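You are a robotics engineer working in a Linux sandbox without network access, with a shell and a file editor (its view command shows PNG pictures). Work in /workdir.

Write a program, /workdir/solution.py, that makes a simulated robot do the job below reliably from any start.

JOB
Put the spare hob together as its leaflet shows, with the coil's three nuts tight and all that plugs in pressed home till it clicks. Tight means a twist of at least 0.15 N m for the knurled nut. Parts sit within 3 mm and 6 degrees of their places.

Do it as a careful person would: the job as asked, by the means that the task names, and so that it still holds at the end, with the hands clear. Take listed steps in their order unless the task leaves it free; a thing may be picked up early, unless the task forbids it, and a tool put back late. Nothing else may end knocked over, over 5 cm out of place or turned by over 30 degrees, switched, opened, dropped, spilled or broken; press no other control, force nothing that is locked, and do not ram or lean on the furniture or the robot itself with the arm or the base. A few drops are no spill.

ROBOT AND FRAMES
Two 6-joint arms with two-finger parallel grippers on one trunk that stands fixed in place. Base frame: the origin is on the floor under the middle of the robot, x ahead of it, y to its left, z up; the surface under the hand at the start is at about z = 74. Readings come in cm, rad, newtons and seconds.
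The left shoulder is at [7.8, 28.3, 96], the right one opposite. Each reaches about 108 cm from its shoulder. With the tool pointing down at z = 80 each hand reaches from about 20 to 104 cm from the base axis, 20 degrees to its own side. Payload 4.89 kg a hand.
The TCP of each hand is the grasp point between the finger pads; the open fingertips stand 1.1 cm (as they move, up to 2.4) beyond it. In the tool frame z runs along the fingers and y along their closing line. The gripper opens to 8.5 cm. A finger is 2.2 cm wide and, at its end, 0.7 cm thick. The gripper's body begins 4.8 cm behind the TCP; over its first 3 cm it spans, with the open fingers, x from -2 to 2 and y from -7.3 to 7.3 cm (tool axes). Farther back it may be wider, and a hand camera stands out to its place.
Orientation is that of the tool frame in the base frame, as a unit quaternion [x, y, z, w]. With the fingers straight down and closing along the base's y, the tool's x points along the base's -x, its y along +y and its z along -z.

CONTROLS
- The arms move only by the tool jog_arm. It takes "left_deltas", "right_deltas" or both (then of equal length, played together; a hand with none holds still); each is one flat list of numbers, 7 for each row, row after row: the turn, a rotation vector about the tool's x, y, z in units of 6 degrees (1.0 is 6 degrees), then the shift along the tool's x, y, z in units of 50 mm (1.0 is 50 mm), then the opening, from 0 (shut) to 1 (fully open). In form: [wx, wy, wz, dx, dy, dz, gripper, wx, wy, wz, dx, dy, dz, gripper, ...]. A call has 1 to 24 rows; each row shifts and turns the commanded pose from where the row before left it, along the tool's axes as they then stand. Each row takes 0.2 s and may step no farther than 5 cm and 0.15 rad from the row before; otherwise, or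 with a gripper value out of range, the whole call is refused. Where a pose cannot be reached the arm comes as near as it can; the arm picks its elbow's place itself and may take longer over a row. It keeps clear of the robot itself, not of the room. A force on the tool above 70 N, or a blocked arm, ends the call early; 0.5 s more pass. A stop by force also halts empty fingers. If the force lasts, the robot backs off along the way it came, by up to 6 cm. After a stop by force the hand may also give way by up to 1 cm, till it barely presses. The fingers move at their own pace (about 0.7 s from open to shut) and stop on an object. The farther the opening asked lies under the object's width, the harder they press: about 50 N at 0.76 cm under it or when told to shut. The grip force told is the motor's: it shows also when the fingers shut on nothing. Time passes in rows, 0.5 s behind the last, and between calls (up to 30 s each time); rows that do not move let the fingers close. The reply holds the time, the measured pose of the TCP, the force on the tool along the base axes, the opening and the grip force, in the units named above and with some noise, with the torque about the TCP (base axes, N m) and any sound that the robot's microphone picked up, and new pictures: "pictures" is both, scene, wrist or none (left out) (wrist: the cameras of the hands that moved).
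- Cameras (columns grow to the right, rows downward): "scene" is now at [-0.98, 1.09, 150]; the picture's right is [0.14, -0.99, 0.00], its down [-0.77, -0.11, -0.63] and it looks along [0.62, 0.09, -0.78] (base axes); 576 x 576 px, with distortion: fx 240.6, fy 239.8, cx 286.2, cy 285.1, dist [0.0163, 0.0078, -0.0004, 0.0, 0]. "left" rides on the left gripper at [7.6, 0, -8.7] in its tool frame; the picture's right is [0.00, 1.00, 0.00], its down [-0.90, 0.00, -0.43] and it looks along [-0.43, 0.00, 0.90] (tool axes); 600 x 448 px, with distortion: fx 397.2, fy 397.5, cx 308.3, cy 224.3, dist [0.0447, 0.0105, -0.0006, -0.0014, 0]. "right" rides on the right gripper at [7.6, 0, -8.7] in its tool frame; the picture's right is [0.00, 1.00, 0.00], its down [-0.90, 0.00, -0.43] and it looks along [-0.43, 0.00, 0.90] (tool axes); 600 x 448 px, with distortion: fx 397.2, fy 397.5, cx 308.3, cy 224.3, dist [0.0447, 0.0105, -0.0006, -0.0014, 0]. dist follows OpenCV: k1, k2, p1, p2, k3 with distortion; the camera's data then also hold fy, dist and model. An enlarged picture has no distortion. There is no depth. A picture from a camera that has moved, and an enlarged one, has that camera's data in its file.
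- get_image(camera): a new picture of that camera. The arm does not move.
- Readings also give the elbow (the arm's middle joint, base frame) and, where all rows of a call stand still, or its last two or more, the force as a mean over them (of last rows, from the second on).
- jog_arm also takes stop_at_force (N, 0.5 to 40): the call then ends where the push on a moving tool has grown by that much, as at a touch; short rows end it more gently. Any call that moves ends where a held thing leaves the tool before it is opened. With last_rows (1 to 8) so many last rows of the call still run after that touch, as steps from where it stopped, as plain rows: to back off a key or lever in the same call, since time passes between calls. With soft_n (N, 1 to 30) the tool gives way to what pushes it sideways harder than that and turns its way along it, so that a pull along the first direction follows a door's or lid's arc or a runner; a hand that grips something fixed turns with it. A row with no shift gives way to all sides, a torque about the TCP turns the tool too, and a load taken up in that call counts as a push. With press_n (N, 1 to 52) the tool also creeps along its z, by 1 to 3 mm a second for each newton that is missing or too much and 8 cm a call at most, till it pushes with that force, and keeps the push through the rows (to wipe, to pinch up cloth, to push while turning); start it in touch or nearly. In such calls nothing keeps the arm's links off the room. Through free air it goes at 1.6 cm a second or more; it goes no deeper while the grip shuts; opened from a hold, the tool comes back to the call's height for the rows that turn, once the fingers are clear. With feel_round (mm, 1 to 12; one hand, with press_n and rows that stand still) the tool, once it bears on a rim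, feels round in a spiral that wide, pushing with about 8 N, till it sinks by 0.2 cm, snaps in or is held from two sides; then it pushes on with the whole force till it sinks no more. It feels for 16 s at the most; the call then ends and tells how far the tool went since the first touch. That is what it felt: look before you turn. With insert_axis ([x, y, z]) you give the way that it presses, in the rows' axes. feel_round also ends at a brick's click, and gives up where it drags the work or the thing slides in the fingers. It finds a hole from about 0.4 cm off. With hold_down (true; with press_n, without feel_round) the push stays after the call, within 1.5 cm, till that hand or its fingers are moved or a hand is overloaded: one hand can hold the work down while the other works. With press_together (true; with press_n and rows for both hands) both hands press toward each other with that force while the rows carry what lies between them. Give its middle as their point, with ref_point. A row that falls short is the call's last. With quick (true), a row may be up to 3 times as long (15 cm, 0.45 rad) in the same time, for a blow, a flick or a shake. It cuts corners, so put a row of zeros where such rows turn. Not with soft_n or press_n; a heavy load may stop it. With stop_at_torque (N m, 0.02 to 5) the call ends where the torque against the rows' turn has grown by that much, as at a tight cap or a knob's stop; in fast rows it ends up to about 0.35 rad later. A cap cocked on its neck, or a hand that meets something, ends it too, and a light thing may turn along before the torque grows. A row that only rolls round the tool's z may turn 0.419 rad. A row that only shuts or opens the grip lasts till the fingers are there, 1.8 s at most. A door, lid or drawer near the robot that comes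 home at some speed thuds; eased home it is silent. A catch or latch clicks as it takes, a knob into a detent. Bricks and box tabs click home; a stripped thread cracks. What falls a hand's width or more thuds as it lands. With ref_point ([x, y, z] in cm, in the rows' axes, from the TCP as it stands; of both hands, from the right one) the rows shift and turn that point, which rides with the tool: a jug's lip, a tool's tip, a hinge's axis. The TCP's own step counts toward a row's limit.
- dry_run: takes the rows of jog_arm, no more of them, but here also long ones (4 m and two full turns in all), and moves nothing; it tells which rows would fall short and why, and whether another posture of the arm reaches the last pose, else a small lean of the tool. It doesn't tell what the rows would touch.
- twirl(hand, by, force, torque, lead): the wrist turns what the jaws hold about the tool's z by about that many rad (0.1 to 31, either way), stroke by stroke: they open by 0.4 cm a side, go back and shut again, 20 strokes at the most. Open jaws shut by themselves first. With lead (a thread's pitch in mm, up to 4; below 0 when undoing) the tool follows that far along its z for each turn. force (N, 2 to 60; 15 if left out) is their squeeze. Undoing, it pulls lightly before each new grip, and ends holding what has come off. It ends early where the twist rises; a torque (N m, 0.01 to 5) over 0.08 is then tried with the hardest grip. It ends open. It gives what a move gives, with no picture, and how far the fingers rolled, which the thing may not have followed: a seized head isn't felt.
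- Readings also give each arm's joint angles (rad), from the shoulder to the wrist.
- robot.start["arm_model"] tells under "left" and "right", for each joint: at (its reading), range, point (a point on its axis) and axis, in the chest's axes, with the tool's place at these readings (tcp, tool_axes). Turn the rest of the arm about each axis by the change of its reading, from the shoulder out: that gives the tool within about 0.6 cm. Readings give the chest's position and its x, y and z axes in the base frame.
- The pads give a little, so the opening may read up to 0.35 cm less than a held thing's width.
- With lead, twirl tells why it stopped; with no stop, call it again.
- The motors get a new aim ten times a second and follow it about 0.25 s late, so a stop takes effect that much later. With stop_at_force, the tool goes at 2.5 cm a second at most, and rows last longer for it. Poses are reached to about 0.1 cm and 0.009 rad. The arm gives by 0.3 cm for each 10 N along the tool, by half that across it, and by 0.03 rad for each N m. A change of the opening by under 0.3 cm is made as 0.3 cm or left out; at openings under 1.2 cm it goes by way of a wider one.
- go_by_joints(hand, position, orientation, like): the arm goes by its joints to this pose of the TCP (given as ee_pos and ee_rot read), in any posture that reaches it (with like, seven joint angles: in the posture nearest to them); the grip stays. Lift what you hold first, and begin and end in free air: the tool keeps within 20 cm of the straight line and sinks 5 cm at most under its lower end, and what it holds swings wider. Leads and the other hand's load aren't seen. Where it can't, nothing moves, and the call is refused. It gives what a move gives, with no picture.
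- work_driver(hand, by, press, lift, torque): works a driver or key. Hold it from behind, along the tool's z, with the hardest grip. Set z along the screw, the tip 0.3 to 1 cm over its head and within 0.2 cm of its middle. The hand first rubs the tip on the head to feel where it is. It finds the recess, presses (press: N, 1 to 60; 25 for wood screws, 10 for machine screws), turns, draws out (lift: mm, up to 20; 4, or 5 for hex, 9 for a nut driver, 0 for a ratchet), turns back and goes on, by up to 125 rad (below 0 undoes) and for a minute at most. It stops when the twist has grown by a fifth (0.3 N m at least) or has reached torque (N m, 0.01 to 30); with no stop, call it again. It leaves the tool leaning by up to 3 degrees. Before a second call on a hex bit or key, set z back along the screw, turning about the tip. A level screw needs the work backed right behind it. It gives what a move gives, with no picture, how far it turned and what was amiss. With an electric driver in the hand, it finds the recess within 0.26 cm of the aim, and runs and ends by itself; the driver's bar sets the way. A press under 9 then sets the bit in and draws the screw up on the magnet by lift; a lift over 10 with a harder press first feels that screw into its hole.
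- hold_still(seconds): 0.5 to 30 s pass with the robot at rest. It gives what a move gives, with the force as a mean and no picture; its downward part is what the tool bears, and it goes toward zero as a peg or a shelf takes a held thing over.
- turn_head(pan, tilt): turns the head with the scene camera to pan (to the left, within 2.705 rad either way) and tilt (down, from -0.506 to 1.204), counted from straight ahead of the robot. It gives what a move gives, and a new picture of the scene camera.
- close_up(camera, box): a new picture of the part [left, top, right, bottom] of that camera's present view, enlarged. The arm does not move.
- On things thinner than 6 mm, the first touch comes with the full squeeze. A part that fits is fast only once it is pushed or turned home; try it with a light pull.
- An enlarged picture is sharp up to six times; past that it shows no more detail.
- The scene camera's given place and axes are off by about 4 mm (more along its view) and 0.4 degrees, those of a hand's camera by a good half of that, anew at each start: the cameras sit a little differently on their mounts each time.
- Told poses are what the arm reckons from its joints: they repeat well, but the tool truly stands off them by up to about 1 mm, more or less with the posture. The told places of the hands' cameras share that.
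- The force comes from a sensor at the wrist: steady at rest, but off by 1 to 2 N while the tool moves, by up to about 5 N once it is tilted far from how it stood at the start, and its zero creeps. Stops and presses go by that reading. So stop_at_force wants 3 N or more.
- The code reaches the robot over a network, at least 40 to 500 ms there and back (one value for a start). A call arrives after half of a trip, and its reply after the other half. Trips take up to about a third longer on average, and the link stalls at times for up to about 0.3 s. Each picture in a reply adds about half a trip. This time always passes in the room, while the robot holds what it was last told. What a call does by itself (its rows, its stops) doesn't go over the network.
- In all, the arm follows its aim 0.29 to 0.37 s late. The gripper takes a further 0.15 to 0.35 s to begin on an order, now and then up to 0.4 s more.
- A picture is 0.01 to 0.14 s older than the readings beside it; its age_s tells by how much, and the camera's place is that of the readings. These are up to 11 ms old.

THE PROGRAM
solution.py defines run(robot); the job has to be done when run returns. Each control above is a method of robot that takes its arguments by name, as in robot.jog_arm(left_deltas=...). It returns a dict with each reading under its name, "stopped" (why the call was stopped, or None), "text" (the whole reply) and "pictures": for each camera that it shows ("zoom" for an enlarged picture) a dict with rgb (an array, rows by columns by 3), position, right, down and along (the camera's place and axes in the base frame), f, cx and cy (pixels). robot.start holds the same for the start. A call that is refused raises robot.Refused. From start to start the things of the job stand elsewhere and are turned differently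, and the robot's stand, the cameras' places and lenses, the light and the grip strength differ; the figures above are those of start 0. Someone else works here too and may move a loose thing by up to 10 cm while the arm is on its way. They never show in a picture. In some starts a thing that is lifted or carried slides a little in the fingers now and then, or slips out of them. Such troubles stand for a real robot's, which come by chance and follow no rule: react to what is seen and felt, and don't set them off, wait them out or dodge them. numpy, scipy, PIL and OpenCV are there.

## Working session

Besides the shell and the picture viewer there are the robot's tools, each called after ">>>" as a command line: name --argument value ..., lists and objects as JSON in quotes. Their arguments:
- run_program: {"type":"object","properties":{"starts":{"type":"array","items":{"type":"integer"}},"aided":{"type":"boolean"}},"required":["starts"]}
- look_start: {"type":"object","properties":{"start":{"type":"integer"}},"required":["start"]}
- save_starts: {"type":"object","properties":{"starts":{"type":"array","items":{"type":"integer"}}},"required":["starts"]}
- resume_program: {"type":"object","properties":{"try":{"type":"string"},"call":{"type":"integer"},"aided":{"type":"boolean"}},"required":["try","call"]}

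Start 0 reads:
time: 0.0
left_ee_pos: [55.67, 34.98, 98.73]
left_ee_rot: [0.0, 1.0, 0.0, 0.001]
left_force: [0.0, 0.0, 0.0]
left_torque: [0.0, 0.0, 0.0]
left_finger_gap: 8.53
left_gripper_force: 0.1
left_joint angles: [-0.131, 0.054, 0.0, 1.923, 1.979, 1.571, -0.131]
left_elbow: [8.4, 41.61, 138.4]
right_ee_pos: [55.08, -10.21, 107.1]
right_ee_rot: [0.0, 1.0, 0.0, 0.001]
right_force: [0.0, 0.0, 0.0]
right_torque: [0.0, 0.0, 0.0]
right_finger_gap: 8.53
right_gripper_force: 0.0
right_joint angles: [0.344, 0.195, 0.0, 1.541, 1.737, 1.571, 0.342]
right_elbow: [13.49, -38.61, 137.69]
chest position: [0.01, 0.0, 95.99]
chest axes: [[1.0, -0.0002, 0.0], [0.0002, 1.0, 0.0], [0.0, 0.0, 1.0]]
head pan, tilt: [0.141, 0.888]
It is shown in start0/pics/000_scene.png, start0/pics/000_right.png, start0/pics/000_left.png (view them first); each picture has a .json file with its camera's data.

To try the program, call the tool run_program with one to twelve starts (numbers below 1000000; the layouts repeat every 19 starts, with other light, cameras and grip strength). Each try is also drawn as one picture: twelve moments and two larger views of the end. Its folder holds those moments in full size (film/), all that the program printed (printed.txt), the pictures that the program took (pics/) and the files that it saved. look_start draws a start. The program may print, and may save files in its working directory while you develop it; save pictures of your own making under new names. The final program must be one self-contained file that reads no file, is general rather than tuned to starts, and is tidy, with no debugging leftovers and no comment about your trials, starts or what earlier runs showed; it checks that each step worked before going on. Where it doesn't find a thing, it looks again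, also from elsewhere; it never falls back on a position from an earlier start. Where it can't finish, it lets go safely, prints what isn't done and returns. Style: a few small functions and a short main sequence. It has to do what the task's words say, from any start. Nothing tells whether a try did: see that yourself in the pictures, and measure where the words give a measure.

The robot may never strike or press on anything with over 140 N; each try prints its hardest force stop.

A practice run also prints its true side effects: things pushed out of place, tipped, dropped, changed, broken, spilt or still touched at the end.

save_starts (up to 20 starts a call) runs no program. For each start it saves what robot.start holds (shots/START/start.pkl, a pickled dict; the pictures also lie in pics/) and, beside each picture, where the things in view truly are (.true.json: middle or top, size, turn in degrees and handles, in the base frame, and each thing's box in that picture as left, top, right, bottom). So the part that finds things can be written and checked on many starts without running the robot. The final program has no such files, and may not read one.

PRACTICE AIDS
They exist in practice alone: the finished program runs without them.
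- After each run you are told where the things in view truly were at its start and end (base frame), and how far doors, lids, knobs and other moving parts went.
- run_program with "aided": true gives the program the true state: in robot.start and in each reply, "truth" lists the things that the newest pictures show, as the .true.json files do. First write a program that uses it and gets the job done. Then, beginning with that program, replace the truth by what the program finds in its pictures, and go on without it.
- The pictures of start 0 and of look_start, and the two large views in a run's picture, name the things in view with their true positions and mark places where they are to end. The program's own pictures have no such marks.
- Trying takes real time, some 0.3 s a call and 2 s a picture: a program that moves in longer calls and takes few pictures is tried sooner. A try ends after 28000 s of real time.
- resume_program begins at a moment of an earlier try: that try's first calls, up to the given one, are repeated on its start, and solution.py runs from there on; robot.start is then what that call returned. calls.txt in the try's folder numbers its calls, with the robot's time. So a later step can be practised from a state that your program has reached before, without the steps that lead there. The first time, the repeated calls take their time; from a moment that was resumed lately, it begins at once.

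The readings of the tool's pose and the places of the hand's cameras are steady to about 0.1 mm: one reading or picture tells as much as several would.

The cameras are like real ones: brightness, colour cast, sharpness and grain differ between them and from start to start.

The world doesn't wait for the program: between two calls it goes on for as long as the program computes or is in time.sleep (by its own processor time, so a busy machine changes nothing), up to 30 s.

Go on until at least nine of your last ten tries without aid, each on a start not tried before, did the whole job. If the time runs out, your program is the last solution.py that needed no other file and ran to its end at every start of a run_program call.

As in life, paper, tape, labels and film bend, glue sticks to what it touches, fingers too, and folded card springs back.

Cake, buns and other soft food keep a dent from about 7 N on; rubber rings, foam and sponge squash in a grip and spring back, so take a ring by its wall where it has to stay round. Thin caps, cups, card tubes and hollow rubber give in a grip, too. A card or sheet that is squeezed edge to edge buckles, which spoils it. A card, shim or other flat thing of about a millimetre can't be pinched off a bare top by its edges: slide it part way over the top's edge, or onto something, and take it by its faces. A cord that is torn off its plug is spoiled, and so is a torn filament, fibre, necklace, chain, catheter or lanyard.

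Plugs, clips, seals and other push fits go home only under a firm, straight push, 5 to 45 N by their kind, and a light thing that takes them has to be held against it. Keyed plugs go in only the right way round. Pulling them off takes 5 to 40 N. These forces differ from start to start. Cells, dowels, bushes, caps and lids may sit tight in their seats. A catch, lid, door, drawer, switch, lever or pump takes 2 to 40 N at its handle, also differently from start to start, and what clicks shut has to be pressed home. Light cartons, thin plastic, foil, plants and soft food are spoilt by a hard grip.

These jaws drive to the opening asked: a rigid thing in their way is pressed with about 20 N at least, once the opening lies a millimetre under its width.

```bash
cd /workdir; ls -laR . | head -50; cat start0/pics/*.json; nproc; free -g; python3 -V
```

```text
.:
total 16
drwxr-xr-x  4 agent agent 4096 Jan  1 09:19 .
drwxr-xr-x 22 root  root  4096 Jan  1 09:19 ..
drwxr-xr-x  2 agent agent 4096 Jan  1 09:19 pics
drwxr-xr-x  3 agent agent 4096 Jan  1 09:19 start0

./pics:
total 8
drwxr-xr-x 2 agent agent 4096 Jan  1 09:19 .
drwxr-xr-x 4 agent agent 4096 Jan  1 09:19 ..

./start0:
total 12
drwxr-xr-x 3 agent agent 4096 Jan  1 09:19 .
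drwxr-xr-x 4 agent agent 4096 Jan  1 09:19 ..
drwxr-xr-x 2 agent agent 4096 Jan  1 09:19 pics

./start0/pics:
total 1124
drwxr-xr-x 2 agent agent   4096 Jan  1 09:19 .
drwxr-xr-x 3 agent agent   4096 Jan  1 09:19 ..
-rw-r--r-- 1 agent agent    272 Jan  1  1970 000_left.json
-rw-r--r-- 1 agent agent 299688 Jan  1  1970 000_left.png
-rw-r--r-- 1 agent agent    271 Jan  1  1970 000_right.json
-rw-r--r-- 1 agent agent 364436 Jan  1  1970 000_right.png
-rw-r--r-- 1 agent agent    267 Jan  1  1970 000_scene.json
-rw-r--r-- 1 agent agent 462511 Jan  1  1970 000_scene.png
{"position": [48.15, 34.97, 107.58], "right": [0.0009, 1.0, 0.0009], "down": [0.9018, -0.0012, 0.4322], "along": [0.4322, 0.0004, -0.9018], "f": 397.2, "cx": 308.3, "cy": 224.3, "fy": 397.5, "dist": [0.0447, 0.0105, -0.0006, -0.0014, 0], "model": "radial", "age_s": 0.029}{"position": [47.46, -10.31, 115.77], "right": [-0.0007, 1.0, 0.0007], "down": [0.9018, 0.0004, 0.4321], "along": [0.4321, 0.001, -0.9018], "f": 397.2, "cx": 308.3, "cy": 224.3, "fy": 397.5, "dist": [0.0447, 0.0105, -0.0006, -0.0014, 0], "model": "radial", "age_s": 0.04}{"position": [-0.98, 1.09, 150.0], "right": [0.1413, -0.99, 0.0], "down": [-0.7679, -0.1096, -0.6311], "along": [0.6248, 0.0892, -0.7757], "f": 240.6, "cx": 286.2, "cy": 285.1, "fy": 239.8, "dist": [0.0163, 0.0078, -0.0004, 0.0, 0], "model": "radial", "age_s": 0.045}2
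               total        used        free      shared  buff/cache   available
Mem:               3           0           3           0           0           3
Swap:              0           0           0
Python 3.13.15
```

View /workdir/start0/pics/000_scene.png

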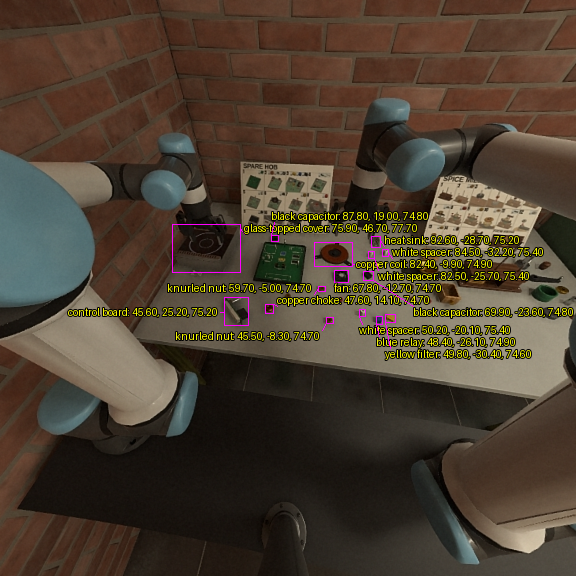

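View /workdir/start0/pics/000_right.png

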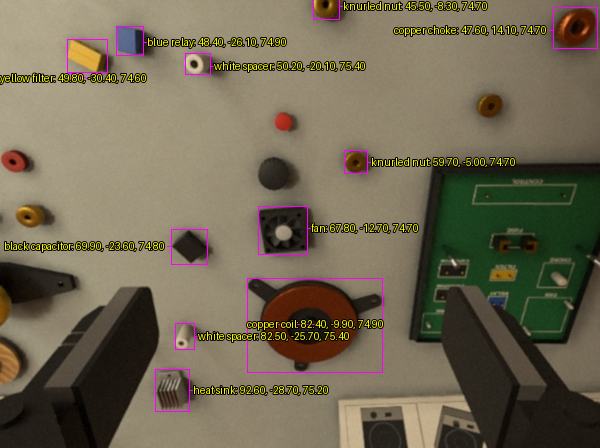

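View /workdir/start0/pics/000_left.png

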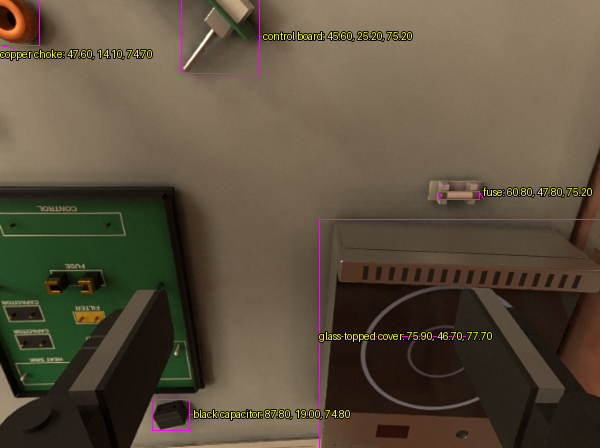

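>>> save_starts --starts '[0,1,2,3,4,5,6,7,8,9,10,11,12,13,14,15,16,17,18]'

```text
shots/0: start.pkl, pics/000_scene.true.json, pics/000_right.true.json, pics/000_left.true.json
shots/1: start.pkl, pics/000_scene.true.json, pics/000_right.true.json, pics/000_left.true.json
shots/2: start.pkl, pics/000_scene.true.json, pics/000_right.true.json, pics/000_left.true.json
shots/3: start.pkl, pics/000_scene.true.json, pics/000_right.true.json, pics/000_left.true.json
shots/4: start.pkl, pics/000_scene.true.json, pics/000_right.true.json, pics/000_left.true.json
shots/5: start.pkl, pics/000_scene.true.json, pics/000_right.true.json, pics/000_left.true.json
shots/6: start.pkl, pics/000_scene.true.json, pics/000_right.true.json, pics/000_left.true.json
shots/7: start.pkl, pics/000_scene.true.json, pics/000_right.true.json, pics/000_left.true.json
shots/8: start.pkl, pics/000_scene.true.json, pics/000_right.true.json, pics/000_left.true.json
shots/9: start.pkl, pics/000_scene.true.json, pics/000_right.true.json, pics/000_left.true.json
shots/10: start.pkl, pics/000_scene.true.json, pics/000_right.true.json, pics/000_left.true.json
shots/11: start.pkl, pics/000_scene.true.json, pics/000_right.true.json, pics/000_left.true.json
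shots/12: start.pkl, pics/000_scene.true.json, pics/000_right.true.json, pics/000_left.true.json
shots/13: start.pkl, pics/000_scene.true.json, pics/000_right.true.json, pics/000_left.true.json
shots/14: start.pkl, pics/000_scene.true.json, pics/000_right.true.json, pics/000_left.true.json
shots/15: start.pkl, pics/000_scene.true.json, pics/000_right.true.json, pics/000_left.true.json
shots/16: start.pkl, pics/000_scene.true.json, pics/000_right.true.json, pics/000_left.true.json
shots/17: start.pkl, pics/000_scene.true.json, pics/000_right.true.json, pics/000_left.true.json
shots/18: start.pkl, pics/000_scene.true.json, pics/000_right.true.json, pics/000_left.true.json
```

```bash
cd /workdir; cat > solution.py <<'E'
import numpy as np
from PIL import Image
def run(robot):
    print({k:(v if k!='pictures' else None) for k,v in robot.start.items()})
    print([m for m in dir(robot) if not m.startswith('_')])
    r=robot.close_up(camera='scene', box=[235,150,340,255])
    print(r['text'])
    r=robot.close_up(camera='scene', box=[238,160,290,212])
    r=robot.close_up(camera='scene', box=[286,160,338,212])
    r=robot.close_up(camera='scene', box=[238,195,290,247])
    r=robot.close_up(camera='scene', box=[286,195,338,247])
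    r=robot.close_up(camera='scene', box=[240,220,330,310])
    r=robot.close_up(camera='left', box=[0,180,220,400])
    r=robot.close_up(camera='right', box=[400,150,600,350])
E
```

```text
(no output)
```

>>> run_program --starts '[0]' --aided true

```text
start 0: the program ran to its end; ended at 2 s after 8 calls; force stops 0; side effects: none; picture: runs/002_start0/film.png
truly, at the start (base frame, cm): fan middle [67.8, -12.7, 74.7], turned 96.0 degrees; heat sink middle [92.6, -28.7, 75.2], turned -175.0 degrees; copper choke middle [47.6, 14.1, 74.7], turned -77.0 degrees; copper coil middle [82.4, -9.9, 74.9], turned -99.0 degrees; white spacer middle [50.2, -20.1, 75.4], turned -115.0 degrees; white spacer middle [84.5, -32.2, 75.4], turned -63.0 degrees; white spacer middle [82.5, -25.7, 75.4], turned 78.0 degrees; glass-topped cover middle [75.9, 46.7, 77.7], turned 87.0 degrees; black capacitor middle [87.8, 19.0, 74.8], turned 105.0 degrees; black capacitor middle [69.9, -23.6, 74.8], turned 40.0 degrees; blue relay middle [48.4, -26.1, 74.9], turned -9.0 degrees; yellow filter middle [49.8, -30.4, 74.6], turned 62.0 degrees; fuse middle [60.8, 47.8, 75.2], turned -90.0 degrees; control board middle [45.6, 25.2, 75.2], turned 45.0 degrees; knurled nut middle [59.7, -5.0, 74.7], turned -84.0 degrees; knurled nut middle [45.5, -8.3, 74.7], turned -143.0 degrees
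truly, at the end (base frame, cm): fan middle [67.8, -12.7, 74.7], turned 96.0 degrees; heat sink middle [92.6, -28.7, 75.2], turned -175.0 degrees; copper choke middle [47.6, 14.1, 74.7], turned -77.0 degrees; copper coil middle [82.4, -9.9, 74.9], turned -99.0 degrees; white spacer middle [50.2, -20.1, 75.4], turned -115.0 degrees; white spacer middle [84.5, -32.2, 75.4], turned -63.0 degrees; white spacer middle [82.5, -25.7, 75.4], turned 78.0 degrees; glass-topped cover middle [75.9, 46.7, 77.7], turned 87.0 degrees; black capacitor middle [87.8, 19.0, 74.8], turned 105.0 degrees; black capacitor middle [69.9, -23.6, 74.8], turned 40.0 degrees; blue relay middle [48.4, -26.1, 74.9], turned -9.0 degrees; yellow filter middle [49.8, -30.4, 74.6], turned 62.0 degrees; fuse middle [60.8, 47.8, 75.2], turned -90.0 degrees; control board middle [45.6, 25.2, 75.2], turned 45.0 degrees; knurled nut middle [59.7, -5.0, 74.7], turned -84.0 degrees; knurled nut middle [45.5, -8.3, 74.7], turned -143.0 degrees
': 'black capacitor', 'centre': [69.9, -23.6, 74.8], 'size': [3.0, 1.6, 2.2], 'yaw': 40.0, 'tilt': 90, 'foot_top_z': [74.0, 75.6]}, {'name': 'blue relay', 'centre': [48.4, -26.1, 74.9], 'size': [2.0, 1.6, 1.8], 'yaw': -9.0, 'tilt': 0, 'foot_top_z': [74.0, 75.8]}, {'name': 'yellow filter', 'centre': [49.8, -30.4, 74.6], 'size': [2.6, 1.2, 1.7], 'yaw': 62.0, 'tilt': 90, 'foot_top_z': [74.0, 75.2]}, {'name': 'fuse', 'centre': [60.8, 47.8, 75.2], 'size': [3.2, 0.6, 0.6], 'yaw': -90.0, 'tilt': 9, 'foot_top_z': [74.8, 75.6]}, {'name': 'control board', 'centre': [45.6, 25.2, 75.2], 'size': [12.4, 3.2, 6.9], 'yaw': 45.0, 'tilt': 100, 'foot_top_z': [73.0, 77.4]}, {'name': 'knurled nut', 'centre': [59.7, -5.0, 74.7], 'size': [2.1, 2.1, 1.4], 'yaw': -84.0, 'tilt': 0, 'foot_top_z':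 [74.0, 75.4]}, {'name': 'knurled nut', 'centre': [45.5, -8.3, 74.7], 'size': [2.1, 2.1, 1.4], 'yaw': -143.0, 'tilt': 0, 'foot_top_z': [74.0, 75.4]}], 'pictures': None, 'arm_model': {'left': {'at': [-0.1302, 0.05393, 0.0, 1.92388, 1.97938, 1.57097, -0.13055], 'range': [[-2.96706, 2.96706], [-1.65806, 1.95477], [0.0, 0.0], [0.03491, 2.86234], [-1.15192, 4.76475], [-2.96706, 2.96706], [-3.05433, 3.05433]], 'point': [[6.0, 42.0, 0.0], [7.79, 28.32, 0.0], [7.79, 28.32, 0.0], [8.36, 41.6, 42.44], [44.05, 46.28, 26.92], [45.7, 33.68, 26.92], [55.64, 34.99, 16.94]], 'axis': [[0.0, 0.0, -1.0], [-0.1298, 0.9915, 0.0], [0.0, 0.0, 0.0], [-0.1298, 0.9915, 0.0], [0.1298, -0.9915, 0.0], [0.9915, 0.1298, 0.0017], [-0.0017, -0.0004, 1.0]], 'slides': [False, False, False, False, False, False, False], 'tcp': [55.66, 34.99, 2.74], 'tool_axes': [[-1.0, 0.0004, -0.0017], [0.0004, 1.0, 0.0004], [0.0017, 0.0004, -1.0]]}, 'right': {'at': [0.34383, 0.19478, 0.0, 1.54043, 1.73678, 1.5708, 0.34278], 'range': [[-2.96706, 2.96706], [-1.65806, 1.95477], [0.0, 0.0], [0.03491, 2.86234], [-1.15192, 4.76475], [-2.96706, 2.96706], [-3.05433, 3.05433]], 'point': [[6.0, -42.0, 0.0], [1.35, -29.01, 0.0], [1.35, -29.01, 0.0], [13.51, -38.57, 41.7], [49.91, -25.53, 35.28], [45.63, -13.58, 35.28], [55.06, -10.2, 25.3]], 'axis': [[0.0, 0.0, 1.0], [-0.3371, 0.9415, 0.0], [0.0, 0.0, 0.0], [-0.3371, 0.9415, 0.0], [0.3371, -0.9415, 0.0], [-0.9415, -0.3371, -0.0016], [0.0015, 0.0006, -1.0]], 'slides': [False, False, False, False, False, False, False], 'tcp': [55.08, -10.19, 11.09], 'tool_axes': [[-1.0, -0.0011, -0.0015], [-0.0011, 1.0, 0.0006], [0.0015, 0.0006, -1.0]]}}}
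['Refused', 'start']
5.49 times; it has an f, cx and cy of its own
```

```bash
cd /workdir; ls -R runs | head -60; cat runs/002_start0/calls.txt; head -c 3000 runs/002_start0/printed.txt; echo; cat shots/0/pics/000_scene.true.json
```

```text
runs:
002_start0

runs/002_start0:
calls.txt
film
film.png
pics
printed.txt
solution.py

runs/002_start0/film:
00_0s.png
01_0s.png
02_0s.png
03_0s.png
04_0s.png
05_0s.png
06_2s.png
07_2s.png
08_2s.png
09_2s.png
10_2s.png
11_2s.png

runs/002_start0/pics:
000_left.json
000_left.png
000_right.json
000_right.png
000_scene.json
000_scene.png
001_zoom.json
001_zoom.png
002_zoom.json
002_zoom.png
003_zoom.json
003_zoom.png
004_zoom.json
004_zoom.png
005_zoom.json
005_zoom.png
006_zoom.json
006_zoom.png
007_zoom.json
007_zoom.png
008_zoom.json
008_zoom.png
1 0.1 s close_up
2 0.4 s close_up
3 0.6 s close_up
4 0.9 s close_up
5 1.1 s close_up
6 1.4 s close_up
7 1.7 s close_up
8 1.9 s close_up
{'stopped': None, 'text': 'time: 0.0\nleft_ee_pos: [55.67, 34.98, 98.73]\nleft_ee_rot: [0.0, 1.0, 0.0, 0.001]\nleft_force: [0.0, 0.0, 0.0]\nleft_torque: [0.0, 0.0, 0.0]\nleft_finger_gap: 8.53\nleft_gripper_force: 0.1\nleft_joint angles: [-0.131, 0.054, 0.0, 1.923, 1.979, 1.571, -0.131]\nleft_elbow: [8.4, 41.61, 138.4]\nright_ee_pos: [55.08, -10.21, 107.1]\nright_ee_rot: [0.0, 1.0, 0.0, 0.001]\nright_force: [0.0, 0.0, 0.0]\nright_torque: [0.0, 0.0, 0.0]\nright_finger_gap: 8.53\nright_gripper_force: 0.0\nright_joint angles: [0.344, 0.195, 0.0, 1.541, 1.737, 1.571, 0.342]\nright_elbow: [13.49, -38.61, 137.69]\nchest position: [0.01, 0.0, 95.99]\nchest axes: [[1.0, -0.0002, 0.0], [0.0002, 1.0, 0.0], [0.0, 0.0, 1.0]]\nhead pan, tilt: [0.141, 0.888]', 'time': 0.0, 'left_ee_pos': [55.67, 34.98, 98.73], 'left_ee_rot': [0.0, 1.0, 0.0, 0.001], 'left_force': [0.0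, 0.0, 0.0], 'left_torque': [0.0, 0.0, 0.0], 'left_finger_gap': 8.53, 'left_gripper_force': 0.1, 'left_joint angles': [-0.131, 0.054, 0.0, 1.923, 1.979, 1.571, -0.131], 'left_elbow': [8.4, 41.61, 138.4], 'right_ee_pos': [55.08, -10.21, 107.1], 'right_ee_rot': [0.0, 1.0, 0.0, 0.001], 'right_force': [0.0, 0.0, 0.0], 'right_torque': [0.0, 0.0, 0.0], 'right_finger_gap': 8.53, 'right_gripper_force': 0.0, 'right_joint angles': [0.344, 0.195, 0.0, 1.541, 1.737, 1.571, 0.342], 'right_elbow': [13.49, -38.61, 137.69], 'chest position': [0.01, 0.0, 95.99], 'chest axes': [[1.0, -0.0002, 0.0], [0.0002, 1.0, 0.0], [0.0, 0.0, 1.0]], 'head pan, tilt': [0.141, 0.888], 'truth': [{'name': 'fan', 'centre': [67.8, -12.7, 74.7], 'size': [5.0, 5.0, 1.5], 'yaw': 96.0, 'tilt': 0, 'foot_top_z': [74.0, 75.5]}, {'name': 'heat sink', 'centre': [92.6, -28.7, 75.2], 'size': [6.0, 2.8, 2.4], 'yaw': -175.0, 'tilt': 0, 'foot_top_z': [74.0, 76.4]}, {'name': 'copper choke', 'centre': [47.6, 14.1, 74.7], 'size': [3.0, 3.0, 1.4], 'yaw': -77.0, 'tilt': 0, 'foot_top_z': [74.0, 75.4]}, {'name': 'copper coil', 'centre': [82.4, -9.9, 74.9], 'size': [17.0, 14.8, 1.7], 'yaw': -99.0, 'tilt': 0, 'foot_top_z': [74.0, 75.7]}, {'name': 'white spacer', 'centre': [50.2, -20.1, 75.4], 'size': [1.6, 1.6, 2.8], 'yaw': -115.0, 'tilt': 0, 'foot_top_z': [74.0, 76.8]}, {'name': 'white spacer', 'centre': [84.5, -32.2, 75.4], 'size': [1.6, 1.6, 2.8], 'yaw': -63.0, 'tilt': 0, 'foot_top_z': [74.0, 76.8]}, {'name': 'white spacer', 'centre': [82.5, -25.7, 75.4], 'size': [1.6, 1.6, 2.8], 'yaw': 78.0, 'tilt': 0, 'foot_top_z': [74.0, 76.8]}, {'name': 'glass-topped cover', 'centre': [75.9, 46.7, 77.7], 'size': [20.0, 23.8, 7.4], 'yaw': 87.0, 'tilt': 0, 'foot_top_z': [74.0, 81.4]}, {'name': 'black capacitor', 'centre': [87.8, 19.0, 74.8],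 'size': [3.0, 1.6, 2.2], 'yaw': 105.0, 'tilt': 90, 'foot_top_z': [74.0, 75.6]}, {'name': 'black capacitor', 'centre': [69.9, -23.6, 74.8], 'size': [3.0, 1.6, 2.2], 'yaw': 40.0, 'tilt': 90, 'foot_top_z': [74.0, 75.6]}, {'name': 'blue relay', 'centre': [48.4, -26.1, 74.9], 'size': [2.0, 1.6, 1.8], 'yaw': -9.0, 'tilt': 0, 'foot_top_z': 
{"time_s": 0.0, "things": [{"name": "fan", "centre": [67.8, -12.7, 74.7], "size": [5.0, 5.0, 1.5], "yaw": 96.0, "tilt": 0, "foot_top_z": [74.0, 75.5], "box": [334, 270, 348, 282]}, {"name": "heat sink", "centre": [92.6, -28.7, 75.2], "size": [6.0, 2.8, 2.4], "yaw": -175.0, "tilt": 0, "foot_top_z": [74.0, 76.4], "box": [371, 236, 380, 247]}, {"name": "copper choke", "centre": [47.6, 14.1, 74.7], "size": [3.0, 3.0, 1.4], "yaw": -77.0, "tilt": 0, "foot_top_z": [74.0, 75.4], "box": [265, 304, 273, 313]}, {"name": "copper coil", "centre": [82.4, -9.9, 74.9], "size": [17.0, 14.8, 1.7], "yaw": -99.0, "tilt": 0, "foot_top_z": [74.0, 75.7], "box": [314, 242, 352, 266]}, {"name": "white spacer", "centre": [50.2, -20.1, 75.4], "size": [1.6, 1.6, 2.8], "yaw": -115.0, "tilt": 0, "foot_top_z": [74.0, 76.8], "box": [359, 309, 365, 316]}, {"name": "white spacer", "centre": [84.5, -32.2, 75.4], "size": [1.6, 1.6, 2.8], "yaw": -63.0, "tilt": 0, "foot_top_z": [74.0, 76.8], "box": [382, 249, 388, 256]}, {"name": "white spacer", "centre": [82.5, -25.7, 75.4], "size": [1.6, 1.6, 2.8], "yaw": 78.0, "tilt": 0, "foot_top_z": [74.0, 76.8], "box": [368, 251, 374, 258]}, {"name": "glass-topped cover", "centre": [75.9, 46.7, 77.7], "size": [20.0, 23.8, 7.4], "yaw": 87.0, "tilt": 0, "foot_top_z": [74.0, 81.4], "box": [172, 224, 240, 272]}, {"name": "black capacitor", "centre": [87.8, 19.0, 74.8], "size": [3.0, 1.6, 2.2], "yaw": 105.0, "tilt": 90, "foot_top_z": [74.0, 75.6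], "box": [271, 235, 278, 241]}, {"name": "black capacitor", "centre": [69.9, -23.6, 74.8], "size": [3.0, 1.6, 2.2], "yaw": 40.0, "tilt": 90, "foot_top_z": [74.0, 75.6], "box": [363, 271, 373, 280]}, {"name": "blue relay", "centre": [48.4, -26.1, 74.9], "size": [2.0, 1.6, 1.8], "yaw": -9.0, "tilt": 0, "foot_top_z": [74.0, 75.8], "box": [376, 316, 382, 324]}, {"name": "yellow filter", "centre": [49.8, -30.4, 74.6], "size": [2.6, 1.2, 1.7], "yaw": 62.0, "tilt": 90, "foot_top_z": [74.0, 75.2], "box": [385, 314, 395, 322]}, {"name": "fuse", "centre": [60.8, 47.8, 75.2], "size": [3.2, 0.6, 0.6], "yaw": -90.0, "tilt": 9, "foot_top_z": [74.8, 75.6]}, {"name": "control board", "centre": [45.6, 25.2, 75.2], "size": [12.4, 3.2, 6.9], "yaw": 45.0, "tilt": 100, "foot_top_z": [73.0, 77.4], "box": [224, 297, 248, 325]}, {"name": "knurled nut", "centre": [59.7, -5.0, 74.7], "size": [2.1, 2.1, 1.4], "yaw": -84.0, "tilt": 0, "foot_top_z": [74.0, 75.4], "box": [318, 286, 325, 291]}, {"name": "knurled nut", "centre": [45.5, -8.3, 74.7], "size": [2.1, 2.1, 1.4], "yaw": -143.0, "tilt": 0, "foot_top_z": [74.0, 75.4], "box": [326, 317, 333, 323]}]}
```

View /workdir/runs/002_start0/pics/001_zoom.png

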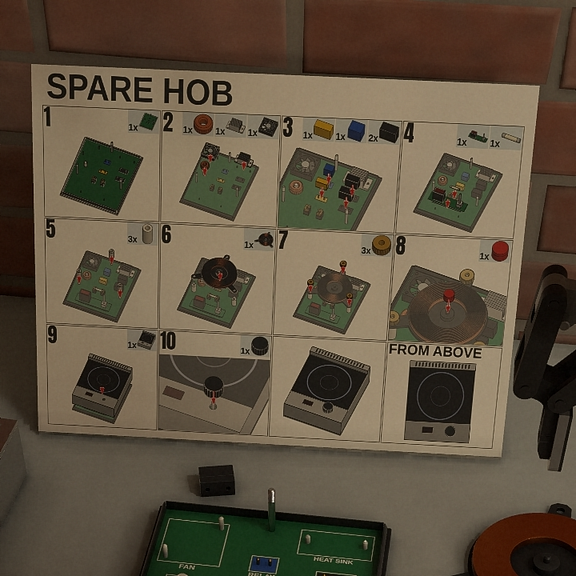

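View /workdir/runs/002_start0/pics/002_zoom.png

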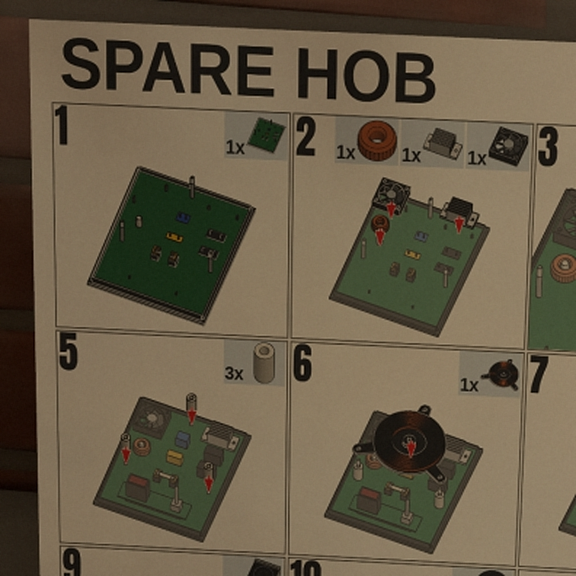

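View /workdir/runs/002_start0/film.png

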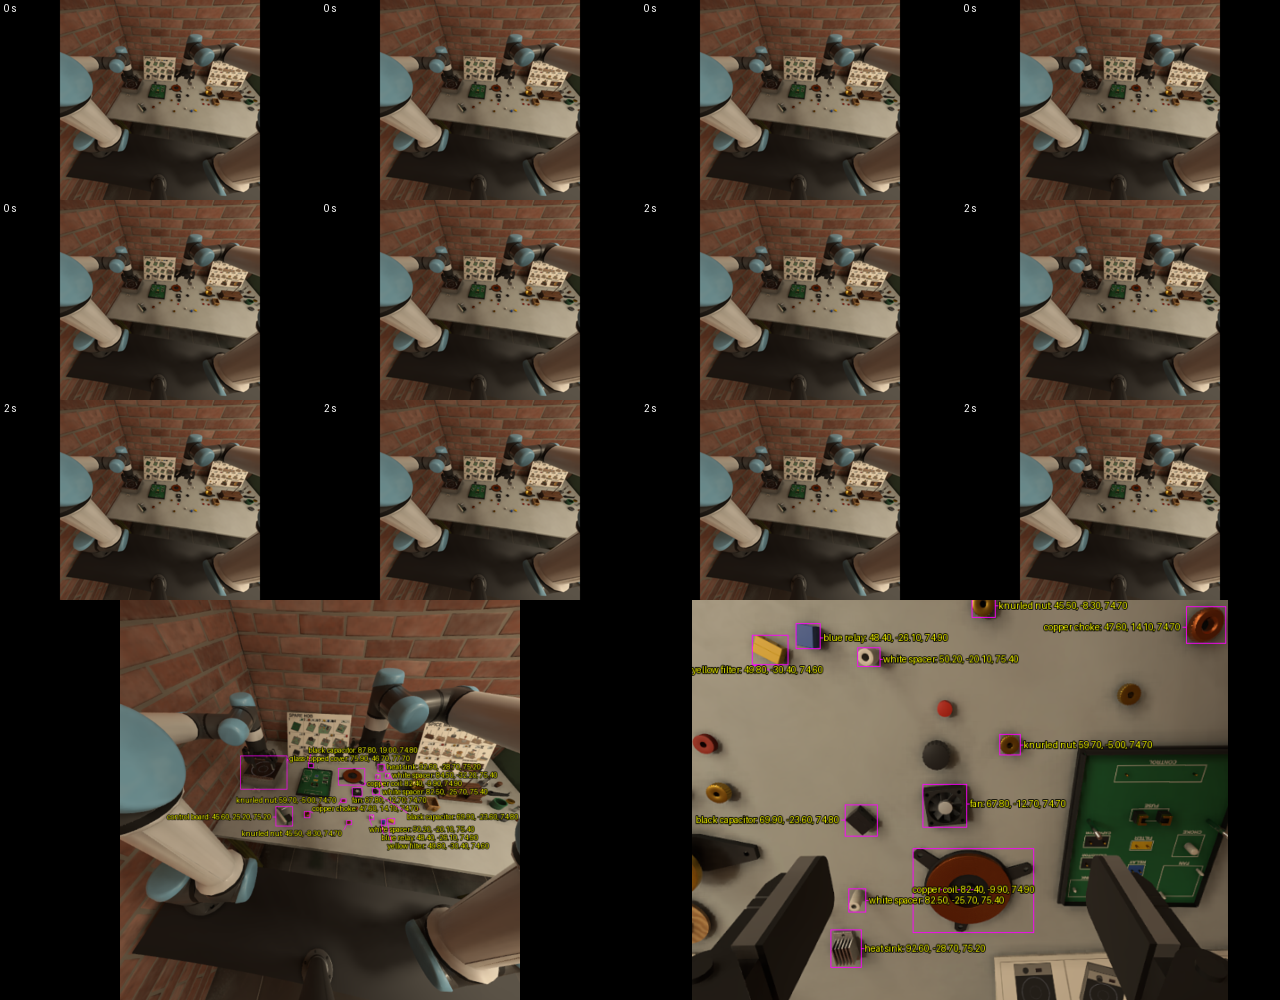

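View /workdir/runs/002_start0/pics/006_zoom.png

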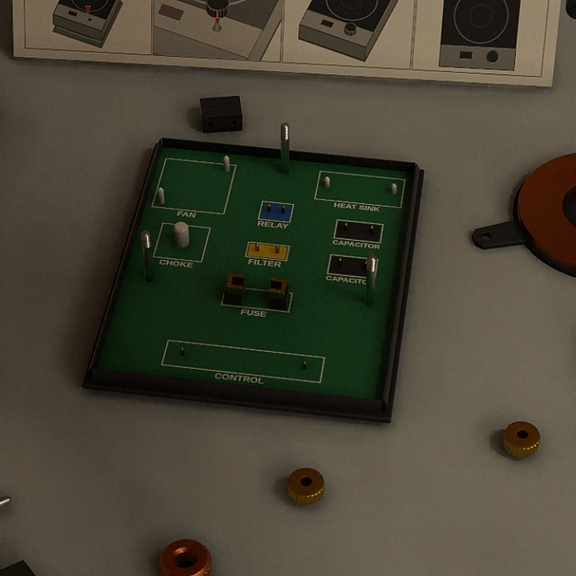

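View /workdir/runs/002_start0/pics/003_zoom.png

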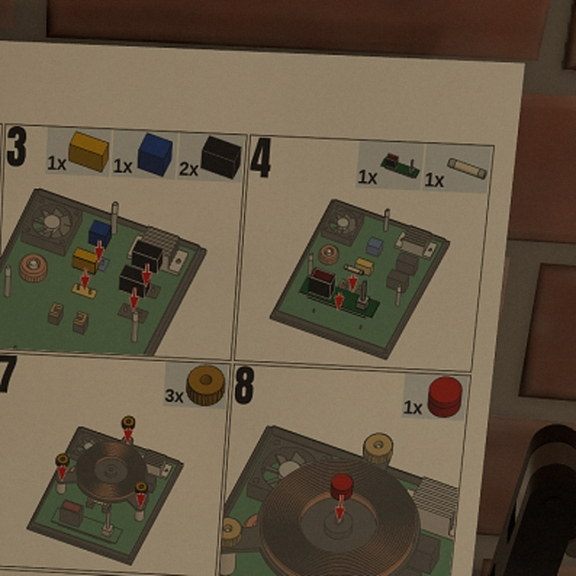

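```bash
cd /workdir; mkdir -p tmp; cat > tmp/m.py <<'E'
import pickle, numpy as np, cv2, json
for g in range(0,19,4):
    ims=[]
    for s in range(g,min(g+4,19)):
        d=pickle.load(open(f'shots/{s}/start.pkl','rb'))
        im=d['pictures']['scene']['rgb'][:,:,::-1].copy()
        cv2.putText(im,str(s),(10,30),0,1,(0,255,255),2)
        ims.append(im)
    while len(ims)<4: ims.append(np.zeros_like(ims[0]))
    cv2.imwrite(f'tmp/sc{g}.png',np.vstack([np.hstack(ims[:2]),np.hstack(ims[2:])]))
for s in range(19):
    d=pickle.load(open(f'shots/{s}/start.pkl','rb'))
    print(s,d['left_ee_pos'],d['right_ee_pos'],d['left_ee_rot'],d['head pan, tilt'],d['chest position'],d['pictures']['scene']['position'], d['pictures']['left']['f'])
print(d.keys(), {k:v for k,v in d['pictures']['left'].items() if k!='rgb'})
E
python3 tmp/m.py; pip list 2>/dev/null
```

```text
0 [55.67, 34.98, 98.73] [55.08, -10.21, 107.1] [0.0, 1.0, 0.0, 0.001] [0.141, 0.888] [0.01, 0.0, 95.99] [ -0.98   1.09 150.  ] 397.2
1 [67.89, 21.12, 103.5] [62.03, -25.39, 104.86] [0.0, 1.0, 0.0, 0.0] [0.068, 0.628] [-0.0, -0.01, 96.0] [  0.23   0.6  152.17] 397.2
2 [50.36, 24.63, 108.06] [60.4, -21.08, 104.47] [0.0, 1.0, 0.0, 0.0] [0.08, 0.908] [-0.02, 0.01, 95.99] [ -1.04   0.61 149.85] 397.2
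3 [58.19, 22.32, 102.6] [56.1, -21.91, 101.2] [0.0, 1.0, 0.0, 0.0] [0.091, 0.874] [0.01, 0.01, 96.02] [ -0.86   0.71 150.11] 397.2
4 [64.71, 32.08, 102.25] [64.84, -26.13, 103.71] [-0.001, 1.0, -0.001, 0.0] [0.058, 0.84] [-0.01, -0.01, 96.0] [ -0.66   0.45 150.38] 397.2
5 [56.17, 23.72, 102.96] [64.56, -28.52, 108.43] [0.0, 1.0, 0.0, 0.0] [0.168, 0.932] [0.01, -0.01, 96.01] [ -1.27   1.25 149.66] 397.2
6 [59.35, 22.72, 99.99] [64.8, -24.56, 105.67] [0.0, 1.0, 0.0, 0.0] [0.11, 0.897] [0.02, 0.01, 96.01] [ -0.99   0.85 149.93] 397.2
7 [51.72, 21.72, 105.21] [56.73, -31.6, 99.02] [0.001, 1.0, 0.0, 0.001] [0.152, 0.867] [-0.0, -0.01, 96.0] [ -0.89   1.18 150.16] 397.2
8 [62.53, 29.12, 108.67] [54.01, -14.77, 107.13] [0.0, 1.0, 0.0, 0.0] [0.204, 0.813] [-0.01, 0.01, 95.99] [ -0.69   1.65 150.59] 397.2
9 [66.5, 32.96, 101.61] [52.3, -20.22, 101.51] [0.0, 1.0, 0.0, 0.0] [0.138, 0.904] [0.01, 0.0, 96.0] [ -1.07   1.04 149.87] 397.2
10 [65.88, 36.33, 105.22] [59.68, -25.6, 105.91] [0.0, 1.0, 0.0, 0.0] [0.154, 0.859] [-0.01, -0.02, 95.99] [ -0.84   1.2  150.23] 397.2
11 [52.11, 30.44, 108.42] [54.52, -13.05, 103.22] [0.0, 1.0, 0.0, 0.0] [0.07, 0.836] [0.01, 0.01, 96.0] [ -0.65   0.55 150.4 ] 397.2
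12 [53.36, 17.21, 107.97] [66.28, -41.65, 102.74] [0.002, 1.0, 0.001, 0.001] [0.101, 0.831] [-0.02, 0.01, 95.99] [ -0.64   0.8  150.44] 397.2
13 [63.51, 37.35, 100.73] [54.56, -13.02, 100.9] [0.0, 1.0, 0.0, 0.0] [0.112, 0.757] [0.01, -0.0, 96.0] [ -0.31   0.93 151.04] 397.2
14 [66.4, 33.9, 100.02] [53.84, -15.6, 106.64] [0.001, 1.0, 0.0, 0.0] [0.148, 0.887] [0.0, 0.01, 96.0] [ -0.98   1.13 150.01] 397.2
15 [59.89, 31.78, 98.74] [54.0, -15.11, 103.62] [0.0, 1.0, 0.0, 0.0] [0.237, 0.778] [-0.0, 0.0, 96.01] [ -0.58   1.94 150.88] 397.2
16 [66.76, 38.01, 105.86] [68.18, -28.97, 104.15] [0.0, 1.0, 0.0, 0.0] [0.159, 0.853] [0.01, 0.0, 96.01] [ -0.82   1.25 150.27] 397.2
17 [51.83, 47.5, 104.77] [60.6, -7.69, 105.71] [0.0, 1.0, 0.0, 0.0] [0.408, 1.019] [-0.0, 0.0, 96.0] [ -2.26   2.74 149.03] 397.2
18 [57.03, 28.71, 102.31] [62.1, -22.01, 98.83] [0.0, 1.0, 0.0, 0.0] [0.042, 0.799] [-0.0, -0.0, 95.99] [ -0.46   0.35 150.7 ] 397.2
dict_keys(['stopped', 'text', 'time', 'left_ee_pos', 'left_ee_rot', 'left_force', 'left_torque', 'left_finger_gap', 'left_gripper_force', 'left_joint angles', 'left_elbow', 'right_ee_pos', 'right_ee_rot', 'right_force', 'right_torque', 'right_finger_gap', 'right_gripper_force', 'right_joint angles', 'right_elbow', 'chest position', 'chest axes', 'head pan, tilt', 'pictures', 'arm_model']) {'position': array([ 49.49,  28.78, 111.19]), 'right': array([ 3.e-04,  1.e+00, -9.e-04]), 'down': array([9.020e-01, 1.000e-04, 4.316e-01]), 'along': array([ 0.4316, -0.001 , -0.902 ]), 'f': 397.2, 'cx': 308.3, 'cy': 224.3, 'fy': 397.5, 'dist': array([ 0.0447,  0.0105, -0.0006, -0.0014,  0.    ]), 'model': 'radial', 'age_s': 0.118}
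```

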